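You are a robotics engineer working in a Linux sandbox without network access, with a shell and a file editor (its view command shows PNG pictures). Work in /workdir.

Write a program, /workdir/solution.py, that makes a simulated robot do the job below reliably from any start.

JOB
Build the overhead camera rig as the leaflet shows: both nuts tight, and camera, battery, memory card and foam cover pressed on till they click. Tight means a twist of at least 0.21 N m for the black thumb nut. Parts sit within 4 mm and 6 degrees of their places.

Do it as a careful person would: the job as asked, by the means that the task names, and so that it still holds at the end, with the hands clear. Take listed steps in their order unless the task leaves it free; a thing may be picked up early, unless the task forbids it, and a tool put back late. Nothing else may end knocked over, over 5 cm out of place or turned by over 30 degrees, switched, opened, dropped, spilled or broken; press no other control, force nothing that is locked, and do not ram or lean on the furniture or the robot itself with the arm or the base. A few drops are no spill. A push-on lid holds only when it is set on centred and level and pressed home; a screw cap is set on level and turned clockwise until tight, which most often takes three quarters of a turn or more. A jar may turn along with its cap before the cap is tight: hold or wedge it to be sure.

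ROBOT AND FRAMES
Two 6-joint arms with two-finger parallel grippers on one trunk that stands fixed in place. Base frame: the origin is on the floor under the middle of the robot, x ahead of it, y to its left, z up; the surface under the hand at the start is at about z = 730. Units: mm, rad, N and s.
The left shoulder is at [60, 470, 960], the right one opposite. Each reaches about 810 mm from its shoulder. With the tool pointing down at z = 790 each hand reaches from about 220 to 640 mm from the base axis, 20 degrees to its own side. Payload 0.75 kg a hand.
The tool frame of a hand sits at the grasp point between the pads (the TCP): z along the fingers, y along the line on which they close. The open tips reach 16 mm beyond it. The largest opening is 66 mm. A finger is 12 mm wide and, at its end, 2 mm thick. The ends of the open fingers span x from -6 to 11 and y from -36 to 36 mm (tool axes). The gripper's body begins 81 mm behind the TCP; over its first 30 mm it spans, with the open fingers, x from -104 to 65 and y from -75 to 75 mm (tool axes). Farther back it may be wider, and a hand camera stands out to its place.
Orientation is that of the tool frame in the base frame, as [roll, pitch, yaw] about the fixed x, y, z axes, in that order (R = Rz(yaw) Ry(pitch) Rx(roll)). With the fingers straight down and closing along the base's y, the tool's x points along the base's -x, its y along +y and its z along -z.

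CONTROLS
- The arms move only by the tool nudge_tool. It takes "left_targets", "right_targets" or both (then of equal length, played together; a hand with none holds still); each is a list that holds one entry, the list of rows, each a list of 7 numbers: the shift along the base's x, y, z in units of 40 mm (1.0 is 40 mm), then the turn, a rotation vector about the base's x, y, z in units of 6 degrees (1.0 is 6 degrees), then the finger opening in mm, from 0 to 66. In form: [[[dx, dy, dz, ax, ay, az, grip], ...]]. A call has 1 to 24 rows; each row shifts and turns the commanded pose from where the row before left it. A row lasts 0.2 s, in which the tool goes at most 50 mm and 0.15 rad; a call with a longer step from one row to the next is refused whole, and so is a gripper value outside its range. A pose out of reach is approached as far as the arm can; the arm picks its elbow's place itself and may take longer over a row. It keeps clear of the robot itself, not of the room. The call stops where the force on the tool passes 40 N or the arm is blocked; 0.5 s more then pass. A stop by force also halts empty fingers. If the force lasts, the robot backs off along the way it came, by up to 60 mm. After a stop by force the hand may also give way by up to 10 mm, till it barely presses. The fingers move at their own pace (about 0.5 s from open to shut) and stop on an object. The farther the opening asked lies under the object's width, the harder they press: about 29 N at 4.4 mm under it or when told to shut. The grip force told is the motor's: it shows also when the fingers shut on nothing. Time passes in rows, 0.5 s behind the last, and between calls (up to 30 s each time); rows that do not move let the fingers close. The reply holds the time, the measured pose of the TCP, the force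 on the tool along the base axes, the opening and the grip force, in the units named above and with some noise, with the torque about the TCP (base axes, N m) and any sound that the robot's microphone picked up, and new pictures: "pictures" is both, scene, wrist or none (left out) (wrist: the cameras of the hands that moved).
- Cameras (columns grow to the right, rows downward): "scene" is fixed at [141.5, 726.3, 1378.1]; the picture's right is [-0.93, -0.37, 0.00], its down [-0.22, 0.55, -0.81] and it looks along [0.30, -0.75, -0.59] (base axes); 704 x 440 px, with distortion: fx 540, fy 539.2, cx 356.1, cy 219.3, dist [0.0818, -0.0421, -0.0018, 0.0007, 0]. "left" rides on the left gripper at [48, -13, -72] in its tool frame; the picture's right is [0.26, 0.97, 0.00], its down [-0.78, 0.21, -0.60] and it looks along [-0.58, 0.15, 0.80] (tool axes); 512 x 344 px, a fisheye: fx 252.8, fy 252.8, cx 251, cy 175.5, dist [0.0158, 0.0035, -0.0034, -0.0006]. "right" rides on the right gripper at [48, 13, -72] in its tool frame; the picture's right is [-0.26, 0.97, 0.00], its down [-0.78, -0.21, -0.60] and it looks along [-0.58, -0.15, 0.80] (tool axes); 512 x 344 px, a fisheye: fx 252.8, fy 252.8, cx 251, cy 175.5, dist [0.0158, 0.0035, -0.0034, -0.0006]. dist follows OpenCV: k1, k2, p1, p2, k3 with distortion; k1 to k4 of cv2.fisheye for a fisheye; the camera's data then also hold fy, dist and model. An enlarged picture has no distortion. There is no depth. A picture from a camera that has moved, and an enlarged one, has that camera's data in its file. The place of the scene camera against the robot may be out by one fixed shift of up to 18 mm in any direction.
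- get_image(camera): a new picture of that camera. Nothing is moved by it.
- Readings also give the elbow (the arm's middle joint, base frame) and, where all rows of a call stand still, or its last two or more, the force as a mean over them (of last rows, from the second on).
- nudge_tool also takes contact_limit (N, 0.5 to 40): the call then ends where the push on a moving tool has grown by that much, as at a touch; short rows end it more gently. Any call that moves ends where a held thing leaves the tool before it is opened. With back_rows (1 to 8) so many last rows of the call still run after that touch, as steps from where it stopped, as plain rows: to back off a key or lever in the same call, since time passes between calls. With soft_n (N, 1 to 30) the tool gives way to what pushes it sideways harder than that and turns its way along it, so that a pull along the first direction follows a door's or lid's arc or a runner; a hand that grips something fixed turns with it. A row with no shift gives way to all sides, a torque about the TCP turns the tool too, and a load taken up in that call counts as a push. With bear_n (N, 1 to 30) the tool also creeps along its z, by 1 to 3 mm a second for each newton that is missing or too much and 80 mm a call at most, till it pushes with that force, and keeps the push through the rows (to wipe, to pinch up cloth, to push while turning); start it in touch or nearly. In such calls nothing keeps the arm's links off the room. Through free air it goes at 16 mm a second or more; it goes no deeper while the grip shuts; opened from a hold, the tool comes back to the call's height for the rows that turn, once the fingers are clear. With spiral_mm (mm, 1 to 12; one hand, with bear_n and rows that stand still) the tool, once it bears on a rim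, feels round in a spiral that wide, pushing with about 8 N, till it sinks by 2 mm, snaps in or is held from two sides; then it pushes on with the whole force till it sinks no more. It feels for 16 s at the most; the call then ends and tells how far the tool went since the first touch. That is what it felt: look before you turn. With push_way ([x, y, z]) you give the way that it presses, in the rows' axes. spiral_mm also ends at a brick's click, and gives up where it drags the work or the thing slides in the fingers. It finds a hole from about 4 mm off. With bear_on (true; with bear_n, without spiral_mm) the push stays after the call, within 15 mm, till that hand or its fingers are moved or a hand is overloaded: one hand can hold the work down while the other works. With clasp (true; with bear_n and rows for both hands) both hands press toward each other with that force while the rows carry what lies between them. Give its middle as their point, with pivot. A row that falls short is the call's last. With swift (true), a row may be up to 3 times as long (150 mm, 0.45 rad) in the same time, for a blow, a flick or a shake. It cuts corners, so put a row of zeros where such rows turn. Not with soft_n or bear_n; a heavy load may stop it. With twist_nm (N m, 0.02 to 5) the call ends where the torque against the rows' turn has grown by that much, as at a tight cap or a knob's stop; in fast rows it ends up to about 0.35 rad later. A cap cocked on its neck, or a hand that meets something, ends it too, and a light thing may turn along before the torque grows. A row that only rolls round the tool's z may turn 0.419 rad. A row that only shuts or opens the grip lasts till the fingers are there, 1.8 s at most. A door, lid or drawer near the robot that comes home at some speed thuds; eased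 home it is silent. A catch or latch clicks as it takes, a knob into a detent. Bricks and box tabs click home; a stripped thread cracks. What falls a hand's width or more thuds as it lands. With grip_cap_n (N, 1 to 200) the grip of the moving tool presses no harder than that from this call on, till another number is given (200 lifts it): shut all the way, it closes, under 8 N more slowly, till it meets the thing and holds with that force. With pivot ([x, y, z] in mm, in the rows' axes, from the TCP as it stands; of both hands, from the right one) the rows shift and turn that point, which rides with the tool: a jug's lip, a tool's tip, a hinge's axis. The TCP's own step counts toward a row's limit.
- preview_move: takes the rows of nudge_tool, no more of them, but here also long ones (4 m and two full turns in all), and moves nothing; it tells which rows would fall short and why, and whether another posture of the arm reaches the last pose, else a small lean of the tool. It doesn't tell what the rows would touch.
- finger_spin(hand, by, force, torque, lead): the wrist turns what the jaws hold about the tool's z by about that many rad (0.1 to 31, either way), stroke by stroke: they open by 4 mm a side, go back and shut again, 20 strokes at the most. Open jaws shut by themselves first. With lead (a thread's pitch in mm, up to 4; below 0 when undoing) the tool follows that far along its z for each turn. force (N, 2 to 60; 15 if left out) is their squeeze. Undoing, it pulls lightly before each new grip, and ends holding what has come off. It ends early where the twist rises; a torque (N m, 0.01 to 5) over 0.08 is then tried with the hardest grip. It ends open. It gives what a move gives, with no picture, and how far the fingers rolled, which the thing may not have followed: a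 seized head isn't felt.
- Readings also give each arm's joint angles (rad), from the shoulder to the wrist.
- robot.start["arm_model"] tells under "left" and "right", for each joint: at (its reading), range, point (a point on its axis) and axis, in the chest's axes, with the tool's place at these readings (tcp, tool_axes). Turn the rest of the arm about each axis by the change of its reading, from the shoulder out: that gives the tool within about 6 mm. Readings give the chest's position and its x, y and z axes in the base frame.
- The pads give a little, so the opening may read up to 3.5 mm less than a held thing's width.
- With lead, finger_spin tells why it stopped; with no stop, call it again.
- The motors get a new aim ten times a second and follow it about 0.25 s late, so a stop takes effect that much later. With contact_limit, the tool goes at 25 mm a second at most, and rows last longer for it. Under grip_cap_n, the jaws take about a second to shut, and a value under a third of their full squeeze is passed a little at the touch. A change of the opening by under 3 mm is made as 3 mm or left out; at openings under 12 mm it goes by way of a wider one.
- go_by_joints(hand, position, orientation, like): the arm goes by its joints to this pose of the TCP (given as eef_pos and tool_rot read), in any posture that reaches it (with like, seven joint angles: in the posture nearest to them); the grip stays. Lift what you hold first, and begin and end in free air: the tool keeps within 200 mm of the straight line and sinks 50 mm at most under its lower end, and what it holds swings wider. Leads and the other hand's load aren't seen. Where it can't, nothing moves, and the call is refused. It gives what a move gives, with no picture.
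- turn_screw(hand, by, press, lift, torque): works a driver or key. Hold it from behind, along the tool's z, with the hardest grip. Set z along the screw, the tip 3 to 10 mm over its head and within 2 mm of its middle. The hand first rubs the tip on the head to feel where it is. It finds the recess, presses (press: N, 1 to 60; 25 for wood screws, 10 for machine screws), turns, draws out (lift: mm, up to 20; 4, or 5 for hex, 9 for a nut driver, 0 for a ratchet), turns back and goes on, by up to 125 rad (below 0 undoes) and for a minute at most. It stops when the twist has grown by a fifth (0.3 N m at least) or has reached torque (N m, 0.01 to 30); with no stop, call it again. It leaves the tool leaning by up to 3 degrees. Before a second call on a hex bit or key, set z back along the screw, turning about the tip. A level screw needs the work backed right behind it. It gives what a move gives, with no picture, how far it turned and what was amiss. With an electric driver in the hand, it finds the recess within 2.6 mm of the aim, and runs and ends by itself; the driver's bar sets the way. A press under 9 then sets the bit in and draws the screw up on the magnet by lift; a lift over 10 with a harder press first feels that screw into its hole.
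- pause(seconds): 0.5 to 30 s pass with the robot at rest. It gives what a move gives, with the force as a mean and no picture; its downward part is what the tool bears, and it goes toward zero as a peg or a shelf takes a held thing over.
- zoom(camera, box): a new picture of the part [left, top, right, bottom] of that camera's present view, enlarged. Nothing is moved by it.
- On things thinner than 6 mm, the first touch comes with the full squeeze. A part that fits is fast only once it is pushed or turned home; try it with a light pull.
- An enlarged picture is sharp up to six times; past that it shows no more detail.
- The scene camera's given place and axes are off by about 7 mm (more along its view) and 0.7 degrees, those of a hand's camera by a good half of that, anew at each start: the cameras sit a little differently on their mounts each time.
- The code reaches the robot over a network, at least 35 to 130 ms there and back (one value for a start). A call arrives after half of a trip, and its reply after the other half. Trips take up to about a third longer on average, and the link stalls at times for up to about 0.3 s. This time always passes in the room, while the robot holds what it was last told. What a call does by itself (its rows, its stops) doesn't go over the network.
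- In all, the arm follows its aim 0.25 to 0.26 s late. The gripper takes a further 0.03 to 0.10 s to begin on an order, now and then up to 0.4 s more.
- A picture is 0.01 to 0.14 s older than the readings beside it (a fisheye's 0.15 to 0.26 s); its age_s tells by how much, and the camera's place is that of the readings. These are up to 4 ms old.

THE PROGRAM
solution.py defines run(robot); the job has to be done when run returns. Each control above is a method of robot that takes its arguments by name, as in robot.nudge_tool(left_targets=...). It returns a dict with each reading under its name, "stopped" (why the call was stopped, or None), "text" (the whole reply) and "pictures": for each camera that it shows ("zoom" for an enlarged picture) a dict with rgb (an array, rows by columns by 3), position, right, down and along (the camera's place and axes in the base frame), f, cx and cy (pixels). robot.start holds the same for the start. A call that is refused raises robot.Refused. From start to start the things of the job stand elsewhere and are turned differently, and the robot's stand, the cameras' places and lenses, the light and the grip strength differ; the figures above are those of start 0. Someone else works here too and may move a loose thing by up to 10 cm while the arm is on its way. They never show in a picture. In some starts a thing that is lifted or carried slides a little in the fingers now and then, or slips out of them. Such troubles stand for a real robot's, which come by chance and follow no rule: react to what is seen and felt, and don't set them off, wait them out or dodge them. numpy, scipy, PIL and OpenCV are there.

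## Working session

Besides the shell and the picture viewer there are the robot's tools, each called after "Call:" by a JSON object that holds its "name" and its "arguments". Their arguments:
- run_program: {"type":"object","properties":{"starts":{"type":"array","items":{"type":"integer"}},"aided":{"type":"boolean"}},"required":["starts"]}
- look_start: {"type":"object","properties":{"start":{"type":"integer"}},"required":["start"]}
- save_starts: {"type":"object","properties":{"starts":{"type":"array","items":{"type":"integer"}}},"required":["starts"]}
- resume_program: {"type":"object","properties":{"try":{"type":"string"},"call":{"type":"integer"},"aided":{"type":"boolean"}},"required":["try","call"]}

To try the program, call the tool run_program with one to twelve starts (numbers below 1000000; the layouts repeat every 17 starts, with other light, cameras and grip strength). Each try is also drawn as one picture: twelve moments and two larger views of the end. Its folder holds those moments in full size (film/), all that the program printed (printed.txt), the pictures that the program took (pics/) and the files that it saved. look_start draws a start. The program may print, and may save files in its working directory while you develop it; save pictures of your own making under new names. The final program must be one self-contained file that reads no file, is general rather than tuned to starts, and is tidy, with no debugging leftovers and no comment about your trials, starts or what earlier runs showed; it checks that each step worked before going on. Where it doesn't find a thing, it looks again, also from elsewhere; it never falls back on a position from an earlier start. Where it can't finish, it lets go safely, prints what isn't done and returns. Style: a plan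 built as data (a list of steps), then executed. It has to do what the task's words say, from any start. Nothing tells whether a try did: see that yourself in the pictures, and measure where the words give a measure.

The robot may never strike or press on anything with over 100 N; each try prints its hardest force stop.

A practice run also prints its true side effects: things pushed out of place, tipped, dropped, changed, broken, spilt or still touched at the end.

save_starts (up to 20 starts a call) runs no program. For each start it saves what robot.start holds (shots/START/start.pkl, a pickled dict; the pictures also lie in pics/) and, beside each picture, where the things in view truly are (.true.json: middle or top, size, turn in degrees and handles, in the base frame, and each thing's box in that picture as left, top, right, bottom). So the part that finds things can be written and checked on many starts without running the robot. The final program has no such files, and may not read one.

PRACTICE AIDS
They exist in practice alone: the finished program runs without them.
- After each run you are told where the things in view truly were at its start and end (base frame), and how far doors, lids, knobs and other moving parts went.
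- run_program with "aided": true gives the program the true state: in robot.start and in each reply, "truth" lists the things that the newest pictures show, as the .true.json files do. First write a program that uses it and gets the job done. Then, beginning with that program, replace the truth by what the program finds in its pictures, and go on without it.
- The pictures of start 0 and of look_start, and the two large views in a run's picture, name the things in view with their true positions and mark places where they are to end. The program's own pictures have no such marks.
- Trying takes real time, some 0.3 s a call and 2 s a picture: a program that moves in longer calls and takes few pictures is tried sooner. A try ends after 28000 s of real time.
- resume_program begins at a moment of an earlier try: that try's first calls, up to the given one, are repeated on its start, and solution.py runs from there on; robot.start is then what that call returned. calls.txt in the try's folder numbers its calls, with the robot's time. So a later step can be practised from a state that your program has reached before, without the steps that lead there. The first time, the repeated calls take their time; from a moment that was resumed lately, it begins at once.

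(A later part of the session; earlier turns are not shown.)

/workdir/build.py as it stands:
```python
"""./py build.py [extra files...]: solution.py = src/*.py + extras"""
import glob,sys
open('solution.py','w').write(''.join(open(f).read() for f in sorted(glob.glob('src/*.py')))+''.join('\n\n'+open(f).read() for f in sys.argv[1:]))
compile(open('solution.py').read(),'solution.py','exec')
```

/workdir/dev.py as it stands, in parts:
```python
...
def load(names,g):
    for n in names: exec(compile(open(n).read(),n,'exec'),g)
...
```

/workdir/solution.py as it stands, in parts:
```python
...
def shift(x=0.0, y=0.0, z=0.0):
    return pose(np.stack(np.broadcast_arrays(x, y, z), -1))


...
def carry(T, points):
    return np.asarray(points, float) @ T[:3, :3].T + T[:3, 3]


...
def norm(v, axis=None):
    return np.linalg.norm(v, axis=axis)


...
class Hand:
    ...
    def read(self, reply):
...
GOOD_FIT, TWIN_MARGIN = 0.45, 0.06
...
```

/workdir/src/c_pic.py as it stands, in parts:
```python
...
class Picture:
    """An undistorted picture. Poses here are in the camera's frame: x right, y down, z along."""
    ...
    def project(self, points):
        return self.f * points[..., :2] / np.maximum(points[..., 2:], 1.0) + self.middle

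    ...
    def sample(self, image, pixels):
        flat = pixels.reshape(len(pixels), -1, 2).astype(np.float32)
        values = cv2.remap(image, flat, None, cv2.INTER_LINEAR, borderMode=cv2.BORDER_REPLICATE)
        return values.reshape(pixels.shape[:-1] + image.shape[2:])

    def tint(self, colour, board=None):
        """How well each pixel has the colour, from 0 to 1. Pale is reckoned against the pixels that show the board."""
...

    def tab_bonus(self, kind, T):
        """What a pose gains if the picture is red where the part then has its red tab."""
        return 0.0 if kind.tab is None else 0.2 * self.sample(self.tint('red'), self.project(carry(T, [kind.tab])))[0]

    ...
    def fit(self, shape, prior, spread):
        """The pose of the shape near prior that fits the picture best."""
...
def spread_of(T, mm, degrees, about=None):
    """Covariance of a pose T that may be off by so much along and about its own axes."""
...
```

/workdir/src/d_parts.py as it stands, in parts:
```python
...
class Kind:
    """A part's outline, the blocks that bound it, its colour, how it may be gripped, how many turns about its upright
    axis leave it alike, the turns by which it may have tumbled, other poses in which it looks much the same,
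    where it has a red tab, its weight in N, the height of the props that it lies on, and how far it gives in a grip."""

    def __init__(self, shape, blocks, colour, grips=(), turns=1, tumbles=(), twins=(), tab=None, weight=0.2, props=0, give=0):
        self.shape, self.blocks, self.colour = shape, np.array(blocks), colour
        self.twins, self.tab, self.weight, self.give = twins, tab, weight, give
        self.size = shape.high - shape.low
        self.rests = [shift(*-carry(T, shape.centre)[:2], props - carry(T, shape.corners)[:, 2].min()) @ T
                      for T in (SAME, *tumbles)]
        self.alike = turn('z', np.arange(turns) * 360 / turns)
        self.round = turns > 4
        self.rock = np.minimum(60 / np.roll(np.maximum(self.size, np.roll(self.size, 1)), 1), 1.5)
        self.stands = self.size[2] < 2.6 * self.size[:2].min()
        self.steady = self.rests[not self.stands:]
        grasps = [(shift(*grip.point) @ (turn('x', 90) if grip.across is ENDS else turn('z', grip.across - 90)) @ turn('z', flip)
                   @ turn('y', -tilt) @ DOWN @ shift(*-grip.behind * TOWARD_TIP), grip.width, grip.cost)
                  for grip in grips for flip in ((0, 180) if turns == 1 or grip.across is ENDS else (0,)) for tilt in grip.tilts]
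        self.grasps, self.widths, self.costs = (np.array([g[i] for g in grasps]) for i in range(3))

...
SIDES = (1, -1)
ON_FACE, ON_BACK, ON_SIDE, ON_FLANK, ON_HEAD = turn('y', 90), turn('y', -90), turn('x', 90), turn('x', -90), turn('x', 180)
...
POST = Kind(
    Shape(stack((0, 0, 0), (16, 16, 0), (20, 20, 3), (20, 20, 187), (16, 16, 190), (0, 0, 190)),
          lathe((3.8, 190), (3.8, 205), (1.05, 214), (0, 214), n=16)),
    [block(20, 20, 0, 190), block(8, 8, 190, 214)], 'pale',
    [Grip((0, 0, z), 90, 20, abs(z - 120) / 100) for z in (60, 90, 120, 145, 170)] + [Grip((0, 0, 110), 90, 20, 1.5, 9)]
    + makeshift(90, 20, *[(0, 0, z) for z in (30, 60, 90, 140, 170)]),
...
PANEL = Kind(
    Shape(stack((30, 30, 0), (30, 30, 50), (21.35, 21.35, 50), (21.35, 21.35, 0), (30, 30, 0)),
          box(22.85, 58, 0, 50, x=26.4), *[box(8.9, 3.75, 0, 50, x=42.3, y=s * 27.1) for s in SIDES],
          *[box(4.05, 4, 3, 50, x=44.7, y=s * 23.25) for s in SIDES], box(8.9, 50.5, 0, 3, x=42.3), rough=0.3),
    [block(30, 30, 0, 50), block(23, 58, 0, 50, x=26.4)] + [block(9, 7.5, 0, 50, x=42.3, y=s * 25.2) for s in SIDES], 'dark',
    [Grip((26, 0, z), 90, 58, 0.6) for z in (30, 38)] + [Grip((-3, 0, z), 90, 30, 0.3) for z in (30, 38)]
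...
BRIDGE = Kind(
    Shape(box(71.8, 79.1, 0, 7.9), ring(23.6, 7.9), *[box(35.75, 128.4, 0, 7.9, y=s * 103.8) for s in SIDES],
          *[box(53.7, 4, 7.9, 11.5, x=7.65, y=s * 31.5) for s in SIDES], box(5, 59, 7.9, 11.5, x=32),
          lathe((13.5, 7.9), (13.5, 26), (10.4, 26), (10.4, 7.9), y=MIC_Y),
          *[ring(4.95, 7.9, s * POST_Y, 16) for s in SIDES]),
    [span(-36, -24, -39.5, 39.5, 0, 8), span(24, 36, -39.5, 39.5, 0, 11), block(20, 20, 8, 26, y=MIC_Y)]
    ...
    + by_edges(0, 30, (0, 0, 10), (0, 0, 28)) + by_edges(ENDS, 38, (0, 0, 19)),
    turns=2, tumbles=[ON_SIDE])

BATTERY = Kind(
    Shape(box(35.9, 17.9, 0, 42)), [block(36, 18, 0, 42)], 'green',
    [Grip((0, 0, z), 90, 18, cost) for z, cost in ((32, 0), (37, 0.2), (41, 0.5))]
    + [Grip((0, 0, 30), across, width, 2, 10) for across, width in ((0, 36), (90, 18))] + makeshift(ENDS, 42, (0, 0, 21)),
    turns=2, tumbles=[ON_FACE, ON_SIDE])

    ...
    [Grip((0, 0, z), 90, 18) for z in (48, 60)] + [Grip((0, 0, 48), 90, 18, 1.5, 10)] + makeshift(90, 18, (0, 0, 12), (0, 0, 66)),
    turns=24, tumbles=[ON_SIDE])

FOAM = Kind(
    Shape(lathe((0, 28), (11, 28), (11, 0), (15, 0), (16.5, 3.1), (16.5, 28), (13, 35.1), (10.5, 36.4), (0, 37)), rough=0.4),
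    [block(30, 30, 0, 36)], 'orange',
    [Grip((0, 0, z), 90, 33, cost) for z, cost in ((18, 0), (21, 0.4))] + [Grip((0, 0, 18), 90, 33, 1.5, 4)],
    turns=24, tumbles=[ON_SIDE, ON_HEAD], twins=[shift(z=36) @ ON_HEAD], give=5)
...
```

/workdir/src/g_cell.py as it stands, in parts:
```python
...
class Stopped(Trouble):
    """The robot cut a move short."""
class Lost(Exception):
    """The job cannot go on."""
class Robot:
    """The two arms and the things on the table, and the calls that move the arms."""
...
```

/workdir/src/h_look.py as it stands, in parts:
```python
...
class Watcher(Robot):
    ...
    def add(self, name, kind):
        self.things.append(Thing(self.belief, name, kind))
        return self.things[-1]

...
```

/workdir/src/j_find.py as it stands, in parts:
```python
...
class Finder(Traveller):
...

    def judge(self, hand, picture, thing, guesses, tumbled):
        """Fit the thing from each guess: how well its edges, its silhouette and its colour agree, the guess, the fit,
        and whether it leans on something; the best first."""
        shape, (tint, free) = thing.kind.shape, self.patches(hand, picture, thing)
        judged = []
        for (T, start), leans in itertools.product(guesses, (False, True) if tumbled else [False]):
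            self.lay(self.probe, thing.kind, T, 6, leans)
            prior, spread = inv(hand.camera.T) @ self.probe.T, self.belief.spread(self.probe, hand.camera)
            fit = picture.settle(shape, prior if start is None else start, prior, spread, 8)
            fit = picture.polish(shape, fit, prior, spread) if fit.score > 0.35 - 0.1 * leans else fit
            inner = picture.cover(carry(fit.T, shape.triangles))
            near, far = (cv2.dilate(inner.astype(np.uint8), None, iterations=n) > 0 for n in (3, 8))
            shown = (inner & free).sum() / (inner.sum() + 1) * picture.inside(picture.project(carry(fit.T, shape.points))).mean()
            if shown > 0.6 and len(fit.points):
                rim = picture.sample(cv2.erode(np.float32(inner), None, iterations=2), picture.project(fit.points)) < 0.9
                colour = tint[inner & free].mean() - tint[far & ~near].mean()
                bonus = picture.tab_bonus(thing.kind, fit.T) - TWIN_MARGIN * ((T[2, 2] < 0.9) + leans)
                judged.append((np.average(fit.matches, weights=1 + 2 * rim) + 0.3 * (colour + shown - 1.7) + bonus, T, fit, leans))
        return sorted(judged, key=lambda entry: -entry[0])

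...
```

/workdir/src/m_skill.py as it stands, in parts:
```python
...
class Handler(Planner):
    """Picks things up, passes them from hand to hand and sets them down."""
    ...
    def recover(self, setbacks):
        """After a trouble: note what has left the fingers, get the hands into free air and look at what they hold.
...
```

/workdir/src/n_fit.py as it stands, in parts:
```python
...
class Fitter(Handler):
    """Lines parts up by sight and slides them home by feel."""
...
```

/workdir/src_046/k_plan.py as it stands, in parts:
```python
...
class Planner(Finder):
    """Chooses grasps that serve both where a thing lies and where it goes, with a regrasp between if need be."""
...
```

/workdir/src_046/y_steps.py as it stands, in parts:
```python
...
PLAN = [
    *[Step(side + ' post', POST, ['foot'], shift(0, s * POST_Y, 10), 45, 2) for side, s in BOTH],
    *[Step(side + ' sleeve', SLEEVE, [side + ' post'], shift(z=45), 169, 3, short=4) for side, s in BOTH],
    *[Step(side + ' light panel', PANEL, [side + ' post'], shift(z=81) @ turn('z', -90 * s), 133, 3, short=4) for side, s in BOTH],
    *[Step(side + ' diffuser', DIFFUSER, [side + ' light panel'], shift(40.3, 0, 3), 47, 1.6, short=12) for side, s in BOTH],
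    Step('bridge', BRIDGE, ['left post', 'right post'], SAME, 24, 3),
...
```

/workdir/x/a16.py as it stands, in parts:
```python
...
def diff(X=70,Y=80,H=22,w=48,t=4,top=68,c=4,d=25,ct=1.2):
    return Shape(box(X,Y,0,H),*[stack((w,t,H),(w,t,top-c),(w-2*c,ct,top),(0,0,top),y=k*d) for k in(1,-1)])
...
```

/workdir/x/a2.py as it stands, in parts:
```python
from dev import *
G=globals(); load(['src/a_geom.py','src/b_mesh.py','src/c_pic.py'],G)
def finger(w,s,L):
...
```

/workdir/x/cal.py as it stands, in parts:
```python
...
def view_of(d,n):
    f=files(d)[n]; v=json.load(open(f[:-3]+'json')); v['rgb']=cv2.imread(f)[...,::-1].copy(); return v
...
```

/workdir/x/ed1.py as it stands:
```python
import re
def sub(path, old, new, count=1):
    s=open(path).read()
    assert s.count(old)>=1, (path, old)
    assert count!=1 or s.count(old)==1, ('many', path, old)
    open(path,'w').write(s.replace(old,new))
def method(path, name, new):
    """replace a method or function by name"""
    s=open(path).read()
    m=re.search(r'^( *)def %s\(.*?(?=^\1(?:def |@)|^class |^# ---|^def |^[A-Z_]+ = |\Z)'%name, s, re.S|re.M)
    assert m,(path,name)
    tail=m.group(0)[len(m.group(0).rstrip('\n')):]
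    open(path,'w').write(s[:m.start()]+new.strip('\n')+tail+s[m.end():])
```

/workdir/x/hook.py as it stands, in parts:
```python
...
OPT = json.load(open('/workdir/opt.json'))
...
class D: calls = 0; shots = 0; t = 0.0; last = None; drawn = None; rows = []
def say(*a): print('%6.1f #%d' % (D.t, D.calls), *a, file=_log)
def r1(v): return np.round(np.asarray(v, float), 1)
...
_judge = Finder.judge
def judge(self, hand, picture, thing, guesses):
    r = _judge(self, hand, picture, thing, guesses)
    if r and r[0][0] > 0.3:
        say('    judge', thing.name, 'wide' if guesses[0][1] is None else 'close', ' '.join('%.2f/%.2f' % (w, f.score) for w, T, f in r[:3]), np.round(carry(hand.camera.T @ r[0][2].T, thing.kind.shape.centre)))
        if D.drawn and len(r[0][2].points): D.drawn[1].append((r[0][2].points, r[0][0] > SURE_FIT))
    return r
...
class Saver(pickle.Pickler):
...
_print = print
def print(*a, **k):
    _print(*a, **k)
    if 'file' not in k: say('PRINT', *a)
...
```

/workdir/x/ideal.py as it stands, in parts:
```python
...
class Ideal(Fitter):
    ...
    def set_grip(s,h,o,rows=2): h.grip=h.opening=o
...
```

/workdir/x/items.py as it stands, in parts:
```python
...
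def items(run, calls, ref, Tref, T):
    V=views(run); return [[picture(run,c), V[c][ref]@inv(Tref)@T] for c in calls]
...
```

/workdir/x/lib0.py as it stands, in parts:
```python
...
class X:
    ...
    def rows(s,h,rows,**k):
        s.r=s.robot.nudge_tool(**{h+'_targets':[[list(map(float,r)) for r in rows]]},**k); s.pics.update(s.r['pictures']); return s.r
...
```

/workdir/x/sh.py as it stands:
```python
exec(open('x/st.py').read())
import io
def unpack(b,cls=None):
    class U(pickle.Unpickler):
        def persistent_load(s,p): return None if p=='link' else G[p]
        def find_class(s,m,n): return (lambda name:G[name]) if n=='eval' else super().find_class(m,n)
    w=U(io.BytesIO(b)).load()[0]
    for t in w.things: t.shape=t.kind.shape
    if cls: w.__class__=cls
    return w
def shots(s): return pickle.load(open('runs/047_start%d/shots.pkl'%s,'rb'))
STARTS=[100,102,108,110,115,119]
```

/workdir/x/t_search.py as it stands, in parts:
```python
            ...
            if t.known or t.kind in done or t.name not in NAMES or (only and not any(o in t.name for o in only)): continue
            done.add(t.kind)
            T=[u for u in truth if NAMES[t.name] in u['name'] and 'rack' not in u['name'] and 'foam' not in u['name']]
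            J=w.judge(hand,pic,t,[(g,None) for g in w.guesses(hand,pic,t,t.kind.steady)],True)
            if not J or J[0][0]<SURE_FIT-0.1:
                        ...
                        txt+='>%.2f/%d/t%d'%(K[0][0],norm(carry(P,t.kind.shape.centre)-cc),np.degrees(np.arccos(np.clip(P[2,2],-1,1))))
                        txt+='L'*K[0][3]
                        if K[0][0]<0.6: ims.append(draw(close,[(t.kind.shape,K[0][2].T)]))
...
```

View /workdir/v/m1.png

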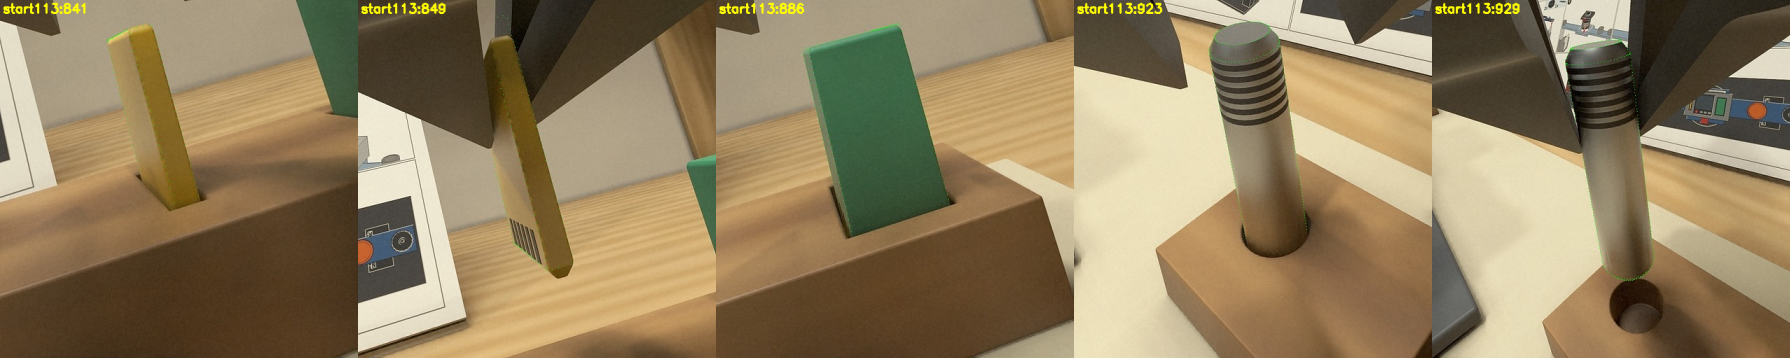

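```bash
cd /workdir && cat > x/ed2.py <<'EOF'
exec(open('x/ed1.py').read())
method('src/c_pic.py','tab_bonus','''
    def mark_bonus(self, kind, T):
        """What a pose gains if the picture shows the part's red tab, or its stripes, where the part then has them."""
        if kind.tab is not None:
            return 0.2 * self.sample(self.tint('red'), self.project(carry(T, [kind.tab])))[0]
        if not kind.stripes:
            return 0.0
        line = np.linspace(*min(carry(T, kind.stripes), key=norm), 30)
        red = self.sample(self.tone, self.project(line))[:, 0]
        return 0.2 * np.clip((np.abs(np.diff(red)).sum() - 2 * np.ptp(red) - 50) / 150, 0, 1)
''')
for f in ('src/j_find.py','src/h_look.py'): sub(f,'tab_bonus','mark_bonus')
sub('src/d_parts.py',"""    where it has a red tab, its weight in N, the height of the props that it lies on, and how far it gives in a grip.\"\"\"

    def __init__(self, shape, blocks, colour, grips=(), turns=1, tumbles=(), twins=(), tab=None, weight=0.2, props=0, give=0):""",
"""    where it has a red tab, lines that run across its stripes, its weight in N, the height of the props that it lies on,
    and how far it gives in a grip.\"\"\"

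    def __init__(self, shape, blocks, colour, grips=(), turns=1, tumbles=(), twins=(), tab=None, stripes=(),
                 weight=0.2, props=0, give=0):""")
sub('src/d_parts.py',"self.twins, self.tab, self.weight, self.give = twins, tab, weight, give","self.twins, self.tab, self.stripes, self.weight, self.give = twins, tab, stripes, weight, give")
sub('src/d_parts.py',"""    turns=2, tumbles=[ON_SIDE])

BATTERY""","""    turns=2, tumbles=[ON_SIDE], twins=[shift(z=38) @ ON_HEAD], stripes=[[(-11, 0, 4), (11, 0, 4)]])

BATTERY""")
sub('src/d_parts.py',"""    turns=2, tumbles=[ON_FACE, ON_SIDE])""","""    turns=2, tumbles=[ON_FACE, ON_SIDE], twins=[shift(z=42) @ ON_HEAD], stripes=[[(-13, s * 9, 6), (13, s * 9, 6)] for s in SIDES])""")
sub('src/d_parts.py',"""    turns=24, tumbles=[ON_SIDE])

FOAM""","""    turns=24, tumbles=[ON_SIDE], twins=[shift(z=76) @ ON_HEAD], stripes=[[(0, 0, 55), (0, 0, 70)]])

FOAM""")
sub('x/hook.py',"def judge(self, hand, picture, thing, guesses):\n    r = _judge(self, hand, picture, thing, guesses)","def judge(self, hand, picture, thing, guesses, tumbled):\n    r = _judge(self, hand, picture, thing, guesses, tumbled)")
sub('x/hook.py',"' '.join('%.2f/%.2f' % (w, f.score) for w, T, f in r[:3])","' '.join('%.2f/%.2f%s' % (w, f.score, 'L' * l) for w, T, f, l in r[:4])")
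sub('x/t_search.py',"txt+='L'*K[0][3]","txt+='L'*K[0][3]+'(lev %.2f mark %.2f/%.2f)'%(max([k[0] for k in K if not k[3]],default=0),close.mark_bonus(t.kind,K[0][2].T),close.mark_bonus(t.kind,K[0][2].T@t.kind.twins[0]) if len(t.kind.twins) else 0)")
sub('x/t_search.py',"            done.add(t.kind)\n","            done.add(t.kind)\n            if t.name=='microphone' and s in (100,102,115): continue\n")
EOF
./py x/ed2.py; ./py build.py; grep -n "def view_of" -A8 x/cal.py
cat > x/t_ptw.py <<'EOF'
exec(open('x/cal.py').read().split('class Replay')[0]) if False else None
from dev import *
G=globals(); load(['solution.py'],G)
import os,re
tw=shift(z=50)@ON_HEAD; out=[]
for run in sorted(glob.glob('runs/046_*')):
    L=open(run+'/log.txt').read().splitlines(); rows=pickle.load(open(run+'/rows.pkl','rb')); V={r[0]:r[3] for r in rows if r[1]=='view'}
    for i,l in enumerate(L):
        if 'pick light panel' in l:
            m=[x for x in L[i:i+8] if ' look ' in x][:1]
            for x in m:
                c=int(x.split('#')[1].split()[0]); f=glob.glob(run+'/pics/%03d_*.png'%c)
                if not f: continue
                d=json.load(open(f[0][:-4]+'.json')); d['rgb']=cv2.imread(f[0])[...,::-1]; pic=Picture(d)
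                T=min([T for n,T in V[c].items() if 'light panel' in n],key=lambda T:norm(pic.project(carry(T,PANEL.shape.centre))-256))
                a=pic.fit(PANEL.shape,T,2*spread_of(T,1.5,1.5,carry(T,PANEL.shape.centre))); b=pic.fit(PANEL.shape,a.T@tw,2*spread_of(a.T@tw,1.5,1.5,carry(T,PANEL.shape.centre)))
                out.append('%.2f:%+.2f'%(a.score,b.score-a.score))
print(' '.join(out))
EOF
ls runs/046_start113/pics | head -5; ./py x/t_ptw.py
```

```text
6:def view_of(d,n):
7-    f=files(d)[n]; v=json.load(open(f[:-3]+'json')); v['rgb']=cv2.imread(f)[...,::-1].copy(); return v
8-class Replay:
9-    Refused=KeyError
10-    def __init__(s,d,cls):
11-        s.d=d; s.w=state(d,0,cls); s.w.robot=s; s.R=pickle.load(open(d+'/rows.pkl','rb'))
12-    def zoom(s,camera,box):
13-        h=getattr(s.w,camera); f,m,_=h.optics; b=np.array(box,float)
14-        if b[2]-b[0]>=339 or s.n<5: return {'pictures':{'zoom':view_of(s.d,s.n)}}
000_left.json
000_left.png
000_right.json
000_right.png
000_scene.json
0.38:+0.03 0.33:-0.06 0.27:+0.07 0.24:-0.00 0.25:+0.12 0.39:-0.00 0.21:+0.02
```

```bash
cd /workdir && time (./py x/t_search.py 100 102 108 micro batt card nut > /tmp/a.txt & ./py x/t_search.py 110 115 119 micro batt diff > /tmp/b.txt; wait); cat /tmp/a.txt /tmp/b.txt
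```

```text
100 battery [464, -31, 751] 90 0:0.82/2L>0.89/1/t86L(lev 0.71 mark 0.08/0.00) 1:0.75/2L>0.97/0/t90L(lev 0.96 mark 0.17/0.00) . 3:0.85/2L>0.90/3/t89(lev 0.90 mark 0.19/0.00) 4:0.92/1L>0.96/2/t92L(lev 0.86 mark 0.17/0.00) 5:0.86/2L>0.78/1/t89(lev 0.78 mark 0.00/0.00) . 7:0.81/2>1.00/1/t90L(lev 0.90 mark 0.20/0.00)
100 memory card FALSE 0 0:0.83 1:0.67 3:0.82 4:0.87 5:0.76 7:0.78
100 nut FALSE 0 0:0.59
100 nut [297, -324, 750] 0 . . . . . .
100 nut [344, -54, 772] 180 . . . . 5:0.48/18L>0.27/21/t110L(lev 0.15 mark 0.00/0.00) . .
102 battery FALSE 0 4:0.65
102 battery [422, -57, 768] 51 0:0.51/12L>0.47/7/t77L(lev 0.44 mark 0.00/0.00) 1:0.54/8L>0.39/11/t93L(lev 0.39 mark 0.00/0.00) 2:0.49/17L>0.31/13/t87L(lev 0.06 mark 0.00/0.00) 3:0.46/10L 5:0.73/5L>0.63/10/t172L(lev 0.59 mark 0.00/0.00) . .
102 memory card FALSE 0 1:0.80 3:0.84 5:0.76 7:0.87
102 nut FALSE 0 0:0.54
102 nut [309, -400, 750] 0 . . .
102 nut [448, -298, 750] 180 1:0.80/2>0.72/3/t178L(lev 0.70 mark 0.00/0.00) . 3:0.76/1L>0.64/1/t179(lev 0.64 mark 0.00/0.00) . 5:0.79/2>0.75/2/t0(lev 0.75 mark 0.00/0.00) . 7:0.81/1>0.80/2/t179L(lev 0.79 mark 0.00/0.00)
108 battery [435, -137, 760] 90 0:0.76/8>0.52/11/t9(lev 0.52 mark 0.00/0.00) 1:0.53/7>0.31/13/t92L(lev 0.31 mark 0.00/0.00) . 3:0.87/6L>0.70/9/t90L(lev 0.68 mark 0.05/0.00) 4:0.78/5L>0.69/6/t82L(lev 0.68 mark 0.07/0.00) 5:0.88/9L>0.82/15/t72(lev 0.82 mark 0.19/0.00) 6:0.60/20 7:0.78/5L>0.90/3/t89L(lev 0.90 mark 0.20/0.00)
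108 microphone FALSE 0 0:0.70 2:0.67 3:0.49 4:0.52 5:0.52 6:0.68
108 microphone [412, -180, 751] 90 1:0.45/2L>0.69/4/t89(lev 0.69 mark 0.20/0.00) .
110 battery [528, -68, 773] 0 . 1:0.86/10>1.01/8/t1L(lev 0.82 mark 0.19/0.00) 2:0.86/9L>1.06/9/t0(lev 1.06 mark 0.16/0.00) 3:0.71/5L>0.91/9/t2L(lev 0.84 mark 0.16/0.00) 4:0.83/9L>1.07/10/t0L(lev 1.06 mark 0.17/0.00) 5:0.86/10>0.83/9/t0(lev 0.83 mark 0.04/0.00) . .
110 microphone FALSE 0 0:0.63 2:0.73 6:0.72
110 microphone [348, -308, 751] 90 . . . . 7:0.60/5L>0.67/8/t91L(lev 0.64 mark 0.00/0.00)
115 battery [440, -221, 751] 90 . 1:0.95/5L>0.98/5/t90(lev 0.98 mark 0.10/0.00) . 3:0.93/5>0.92/6/t90(lev 0.92 mark 0.13/0.00) . 5:0.89/6L>0.87/6/t88L(lev 0.86 mark 0.19/0.00) . 7:0.84/4L>0.76/4/t89L(lev 0.74 mark 0.08/0.00)
115 diffuser FALSE 0 1:0.58 3:0.60 7:0.47
115 diffuser [281, 380, 2] 90 .
115 diffuser [488, 187, 744] 90 0:0.85/4L>0.66/4/t90L(lev 0.66 mark 0.00/0.00) 2:0.99/6L>0.77/4/t90L(lev 0.74 mark 0.00/0.00) 4:0.85/3L>0.79/3/t88L(lev 0.79 mark 0.00/0.00) . 6:0.86/5L>0.68/4/t90L(lev 0.61 mark 0.00/0.00)
119 battery [487, -17, 761] 90 0:0.77/3L>0.84/2/t88L(lev 0.61 mark 0.03/0.00) 1:0.75/1L>0.85/1/t89L(lev 0.82 mark 0.16/0.00) . . 4:0.73/1L>0.94/6/t90L(lev 0.85 mark 0.12/0.00) 5:0.76/2>0.86/2/t89L(lev 0.86 mark 0.17/0.00) . .
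119 diffuser [305, 143, 744] 90 0:1.00/3L>0.81/1/t90L(lev 0.78 mark 0.00/0.00) 2:0.89/2L 5:0.90/3>0.77/2/t90L(lev 0.77 mark 0.00/0.00) 6:0.84/10L>0.86/1/t90L(lev 0.84 mark 0.00/0.00) .
119 diffuser [402, 105, 753] 90 1:0.82/22L>0.81/8/t89L(lev 0.19 mark 0.00/0.00) 3:0.72/12L>0.73/6/t89L(lev 0.36 mark 0.00/0.00) 4:0.96/2L>0.86/2/t90L(lev 0.46 mark 0.00/0.00) .
119 microphone FALSE 0 0:0.71 1:0.61 4:0.69
119 microphone [423, 35, 751] 90 . . . . .
real	0m54.972s
user	1m38.393s
sys	0m0.528s
```

```bash
cd /workdir && sed -n 1,5p x/cal.py && cat > x/ed2.py <<'EOF'
exec(open('x/ed1.py').read())
sub('src/j_find.py',"- TWIN_MARGIN * ((T[2, 2] < 0.9) + leans)","- TWIN_MARGIN * (T[2, 2] < 0.9) - 0.15 * leans")
sub('x/t_ptw.py',"""exec(open('x/cal.py').read().split('class Replay')[0]) if False else None
from dev import *
G=globals(); load(['solution.py'],G)""","exec(open('x/cal.py').read().split('class Replay')[0])")
sub('x/t_ptw.py',"""; f=glob.glob(run+'/pics/%03d_*.png'%c)
                if not f: continue
                d=json.load(open(f[0][:-4]+'.json')); d['rgb']=cv2.imread(f[0])[...,::-1]; pic=Picture(d)""","; pic=Picture(view_of(run,c))")
EOF
./py x/ed2.py; ./py build.py; ./py x/t_ptw.py
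```

```text
"""replay of the survey's wide pictures of a run; zooms are cut from the wide picture unless a logged one covers the box"""
exec(open('x/st.py').read())
import functools
@functools.cache
def files(d): return dict(zip([int(l.split()[0]) for l in open(d+'/calls.txt') if l.split()[-1]=='zoom'],sorted(glob.glob(d+'/pics/*_zoom.png'),key=lambda f:int(f.split('/')[-1].split('_')[0]))))
0.85:-0.05 0.71:-0.02 0.92:+0.01 0.69:+0.03 0.84:-0.05 0.71:+0.01 0.70:+0.07 0.90:-0.03 0.71:-0.04 0.89:+0.01 0.67:+0.14 0.88:-0.05 0.71:+0.04 0.83:-0.05 0.86:-0.02 0.86:-0.04 0.85:-0.05 0.68:+0.10 0.81:-0.04 0.74:-0.04 0.82:-0.04 0.93:-0.05 0.80:-0.04 0.86:-0.04 0.92:-0.05 0.78:-0.03 0.88:-0.04 0.69:+0.09 0.86:-0.01 0.80:-0.06 0.91:-0.03 0.73:-0.02 0.90:-0.04 0.69:+0.08 0.87:-0.04 0.74:-0.00
```

```bash
cd /workdir && cat src/g_cell.py && sed -n 95,161p src/i_route.py
```

```text
# ---------------------------------------------------------------- moving

class Trouble(Exception):
    """Something did not go as planned; the step is to be tried again from a fresh look."""


class Stopped(Trouble):
    """The robot cut a move short."""


class Lost(Exception):
    """The job cannot go on."""


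class Robot:
    """The two arms and the things on the table, and the calls that move the arms."""

    def __init__(self, robot):
        self.robot, self.belief = robot, Belief()
        self.hands = [Hand(self.belief, side, robot.start) for side in ('left', 'right')]
        self.left, self.right = self.hands
        self.things, self.clicked, self.setbacks = [], False, 0

    def other(self, hand):
        return self.right if hand is self.left else self.left

    def take(self, reply):
        for hand in self.hands:
            hand.read(reply)
        self.clicked |= 'snap' in reply['text'] or 'click' in reply['text']
        return reply

    def play(self, aims, hold=0, **limits):
        """Command the poses of each hand, one a row, and then keep still for some rows."""
        count = max(map(len, aims.values()))
        tracks = {hand: [hand.aim, *poses] for hand, poses in aims.items()}
        tracks = {hand: track + track[-1:] * (count + 1 - len(track)) for hand, track in tracks.items()}
        rows = []
        for k in range(count):
            steps = np.array([gap(track[k], track[k + 1]) for track in tracks.values()])
            pieces = int(max(norm(steps[:, :3], 1).max() / 49, norm(steps[:, 3:], 1).max() / 0.148)) + 1
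            rows += [steps / pieces] * pieces
        rows = np.array(rows + [np.zeros((len(aims), 6))] * hold)
        rows = np.round(rows / np.r_[[40] * 3, [np.radians(6)] * 3], 7)
        for first in range(0, len(rows), 24):
            reply = self.take(self.robot.nudge_tool(**limits, **{
                hand.side + '_targets': [[[*map(float, row), float(hand.grip)] for row in rows[first:first + 24, i]]]
                for i, hand in enumerate(aims)}))
            if reply['stopped']:
                for hand in aims:
                    hand.adrift = True
                    self.go(hand, hand.q)
                raise Stopped(reply['stopped'])
        for hand, track in tracks.items():
            hand.aim = track[-1]

    def drive(self, hand, qs):
        """A long move through free air along joint readings: by rows, but by the joints where a posture is singular."""
        awkward = [singular(a) or singular(b) for a, b in zip([hand.q, *qs], qs)]
        for by_joints, indices in itertools.groupby(range(len(qs)), awkward.__getitem__):
            stretch = [qs[k] for k in indices]
            for part in np.array_split(stretch, (len(stretch) + 4) // 5 if by_joints else 1):
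                if not (by_joints and self.go(hand, part[-1])):
                    if hand.adrift:
                        self.go(hand, hand.q)
                    self.play({hand: hand.commands(part, hand.q)}, 1)
                if norm(gap(hand.T, hand.frames(part[-1])[-1])[:3]) > 35 or np.abs(hand.q - part[-1]).max() > 0.3:
                    hand.adrift = True
                    raise Trouble('the %s arm did not get where it was sent' % hand.side)
        hand.learn(qs[max(len(qs) - 4, 0)])

    def go(self, hand, q):
        """Give the arm an absolute command to go by its joints to q, so that its commanded pose is known; False if refused."""
        hand.way = np.zeros(6)
        aim, like = hand.command(q), np.insert(q * hand.senses, 2, 0)
        try:
            self.take(self.robot.go_by_joints(hand=hand.side, position=aim[:3, 3].tolist(), like=like.tolist(),
                                              orientation=Rotation.from_matrix(aim[:3, :3]).as_euler('xyz').tolist()))
        except self.robot.Refused:
            hand.aim = hand.command(hand.q) if hand.adrift else hand.aim
            return False
        hand.aim, hand.adrift = aim, False
        return True

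    def glide(self, goals, pace=15.0, free=True):
        """Short straight moves to true tool poses."""
        before = {hand: hand.q for hand in goals}
        self.play({hand: hand.commands(hand.line(goal, pace), hand.q) for hand, goal in goals.items()})
        for hand in goals if free else ():
            hand.learn(before[hand])

    def lead(self, hand, start, goals, pace=8.0, push=None, **limits):
        """Command straight moves on from the posture start, whatever holds the hand back; gives the posture aimed at."""
        qs = []
        for goal in goals:
            qs += hand.line(goal, pace, qs[-1] if qs else start)
        self.play({hand: hand.commands(qs, start, push)}, **limits)
        return qs[-1]

    def set_grip(self, hand, opening, rows=2):
        hand.grip = float(np.clip(opening, 0, WIDEST))
        self.play({hand: []}, rows)
            """How far the arm gets on the straight way from a to b."""
            qs = np.linspace(a, b, int(apart(a, b) / 15) + 2)
            for k in range(1, len(qs), 16):
                wanted = (at_ends + margin / 200 * apart(qs[k:k + 16, None], ends)).min(1)
                free = room(qs[k:k + 16]) >= np.minimum(wanted, margin)
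                if not free.all():
                    return qs[k - 1 + np.argmin(free)]
            return b

        at_ends = np.minimum(0.7 * room(ends), room(ends) - 1)
        for margin in TRAVEL_ROOM:
            chain = [hand.q, goal] if advance(hand.q, goal) is goal else self.connect(hand, ends, advance)
            if chain is not None:
                chain, pace = self.shorten(chain, advance), margin * (1.5 if hand.holds else 2)
                qs = [q for a, b in zip(chain, chain[1:]) for q in hand.sweep(a, b, pace)]
                return qs[:-1] + [0.3 * ([hand.q] + qs)[-2] + 0.7 * goal, goal]
        return None

    def travel(self, hand, goal, later=()):
        """Go to a posture, after the other arm has made way for it, and for the later ones, if it has to."""
        other = self.other(hand)
        crowded = clearance(hand.blocks_at([goal, *later], WIDEST, hand.load), other.blocks).min() < 22
        if crowded and not other.holds:
            self.park(other)
        path = self.route(hand, goal)
        if path is None and not other.holds:
            self.park(other)
            path = self.route(hand, goal)
        if path is None:
            raise Trouble('no free way for the %s arm' % hand.side)
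        self.drive(hand, path)

    def park(self, hand):
        goal = hand.angles(shift(270, 400 * hand.sign, 1090) @ DOWN)[0]
        if apart(hand.q, goal) > 60:
            path = self.route(hand, goal)
            if path is None:
                raise Trouble('no free way to park the %s arm' % hand.side)
            self.drive(hand, path)

    def viewpoint(self, hand, target, distance, wish, ignore=(), avoid=NO_BLOCKS):
        """A posture from which the hand's camera has a clear view of the target from about that distance.
        wish gives a cost for camera poses; the ignored things may be in the view's way."""
        around, down, roll, far = (a.ravel() for a in np.meshgrid(
            np.arange(-180, 180, 20), (8, 20, 35, 50, 65, 80), np.arange(-180, 180, 30), (0.85, 1, 1.25, 1.6, 2.1)))
        cameras = (pose(target) @ turn('z', around) @ turn('y', 90 + down) @ shift(z=-distance * far)
                   @ turn('z', roll) @ turn('x', -10))
        qs = hand.angles(cameras @ inv(hand.camera.local))
        cost = strain(qs) + hand.unease(qs) + apart(qs, hand.q) / 500 + (wish(cameras) + 3 * np.abs(np.log(far)))[:, None]
        order = np.argsort(cost, None)[:min(np.isfinite(cost).sum(), 900)]
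        fixed = np.concatenate([self.obstacles(arm=self.other(hand) if self.other(hand).holds else None), avoid])
        screens = [t.blocks for t in self.things if t.known and t not in ignore and t.kind is not BOARD]
        screens = np.concatenate(screens + [self.other(hand).blocks if self.other(hand).holds else NO_BLOCKS])
        probes = target + np.array([(0, 0, 0), (9, 0, 5), (-9, 0, 5), (0, 9, 5), (0, -9, 5)])
        for first in range(0, len(order), 30):
            chunk = order[first:first + 30]
            room = clearance(hand.blocks_at(qs.reshape(-1, 6)[chunk], WIDEST, hand.load), fixed)
            for k in chunk[room > 25]:
                seen_from = inv(cameras[k // 2])
                if not hidden(carry(seen_from, probes), carry(seen_from, screens)[:, BLOCK_FACES].reshape(-1, 3, 3)).any():
                    return qs.reshape(-1, 6)[k]
        return None


def facing(direction, weight=3.0):
    """A wish for cameras that look in this direction."""
    return lambda cameras: weight * norm(cameras[:, :3, 2] - unit(direction), 1)
```

```bash
cd /workdir && cat > x/inject.py <<'EOF'
class INJ: armed = False; steps = None; rng = None; unfound = 0
_mount, _drive, _carry_out = Fitter.mount, Robot.drive, carry_out
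def mount(self, step):
    if INJ.steps is None:
        INJ.rng = np.random.default_rng(int(abs(self.robot.start['left_eef_pos'][0]) * 10) + int(abs(self.robot.start['right_eef_pos'][2]) * 10) * 7919)
        INJ.steps = OPT.get('drops') or [int(INJ.rng.choice([2, 3, 4, 5, 6, 7, 8, 8, 9, 9])), int(INJ.rng.choice([10, 11, 13, 15, 16, 17, 18, 19, 20]))]
        say('INJECT', INJ.steps)
    k = [s.name for s in PLAN].index(step.name) + 2
    if k in INJ.steps: INJ.steps.remove(k); INJ.armed = True; INJ.unfound = 0
    try: return _mount(self, step)
    except Trouble as e:
        INJ.unfound += 'does not show in its place' in str(e)
        if INJ.unfound >= 2: INJ.unfound = 0; raise Lost('not found')
        raise
def drive(self, hand, qs):
    if INJ.armed and hand.holds and len(qs) >= 4:
        INJ.armed = False; k = min(int(INJ.rng.integers(5, 13)), len(qs) - 2); grip = hand.grip
        _drive(self, hand, qs[:k]); say('DROP', hand.holds.name, r1(hand.holds.centre), 'row', k, 'of', len(qs))
        hand.grip = min(hand.hold.width + 16, 66)
        try: _drive(self, hand, qs[k:k + 3])
        except Stopped: pass
        self.set_grip(hand, grip, 4)
        raise Stopped('injected')
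    return _drive(self, hand, qs)
def carry_out(rig, action, *a):
    if a and any(b not in rig.built for b in a[0].bases): say('SKIPPED', a[0].name); return
    try: return _carry_out(rig, action, *a)
    except Lost as e:
        say('GAVE UP', a and a[0].name, e); _print('gave up', a and a[0].name)
        os.makedirs('state', exist_ok=True); Saver(open('state/%d.pkl' % (100 + D.calls), 'wb')).dump((rig, 0, D.calls, D.t))
        if not a or (a[0].kind in (POST, BRIDGE)): raise
        for t in rig.things:
            if t.kind is a[0].kind and not t.built and not t.known: t.built = True
        with contextlib.suppress(Trouble): rig.recover(0)
_lose = Handler.lose
def lose(self, thing): say('  lose', thing.name); _lose(self, thing)
_plan = Planner.plan
def plan(self, thing, *a):
    t = time.process_time(); r = _plan(self, thing, *a); say('  plan', thing.name, '%.1f' % r[0], r[1], 'cpu %.0f' % (time.process_time() - t))
    if r[0] > 40: Saver(open('state/%d.pkl' % (100 + D.calls), 'wb')).dump((self, 0, D.calls, D.t))
    return r
Fitter.mount, Robot.drive, Handler.lose, Planner.plan = mount, drive, lose, plan
ATTEMPTS = 8
def print(*a, **k):
    if 'file' in k: _print(*a, **k)
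    else: say('PRINT', *a)
EOF
echo '{"until": 21}' > opt.json; ./py build.py && ./py x/ideal.py 5 2>&1 | tail -5; ./py build.py x/hook.py x/inject.py; cp -r src src_048
```

```text
5 cpu 22s rows 1428 foot [518. -70.]->[518. -70.] | lp:l75 S2 c0.2 | rp:l-68 S3 ~r90 S5 c0.1 | ls:l-8 _ l53 c0.7 | rs:r-15 S2 _ r53 S3 c0.6 S4 S3 | llp:l-8 S3 _ l45 c0.2 S5 | rlp:l-15 _ r38 S4 c0.2 S2 | ld:l53 c0.7 S4 | rd:l45 S3 ~r68 S3 c0.4 S2 | b:r-15 S4 c0.6 | ln:l-37 c0.2 | totln:l30 swing90/-18 | rn:r-15 c0.1 | totrn:r8 swing90/-90 | l:r-52 c0.4 | c:r45 S5 c0.2 S2 S3 | mc:r60 S2 c0.3 S2 S4 | b:r68 S2 c0.3 S3 | m:r23 c0.1 S3 | fc:r-45 c0.1
```

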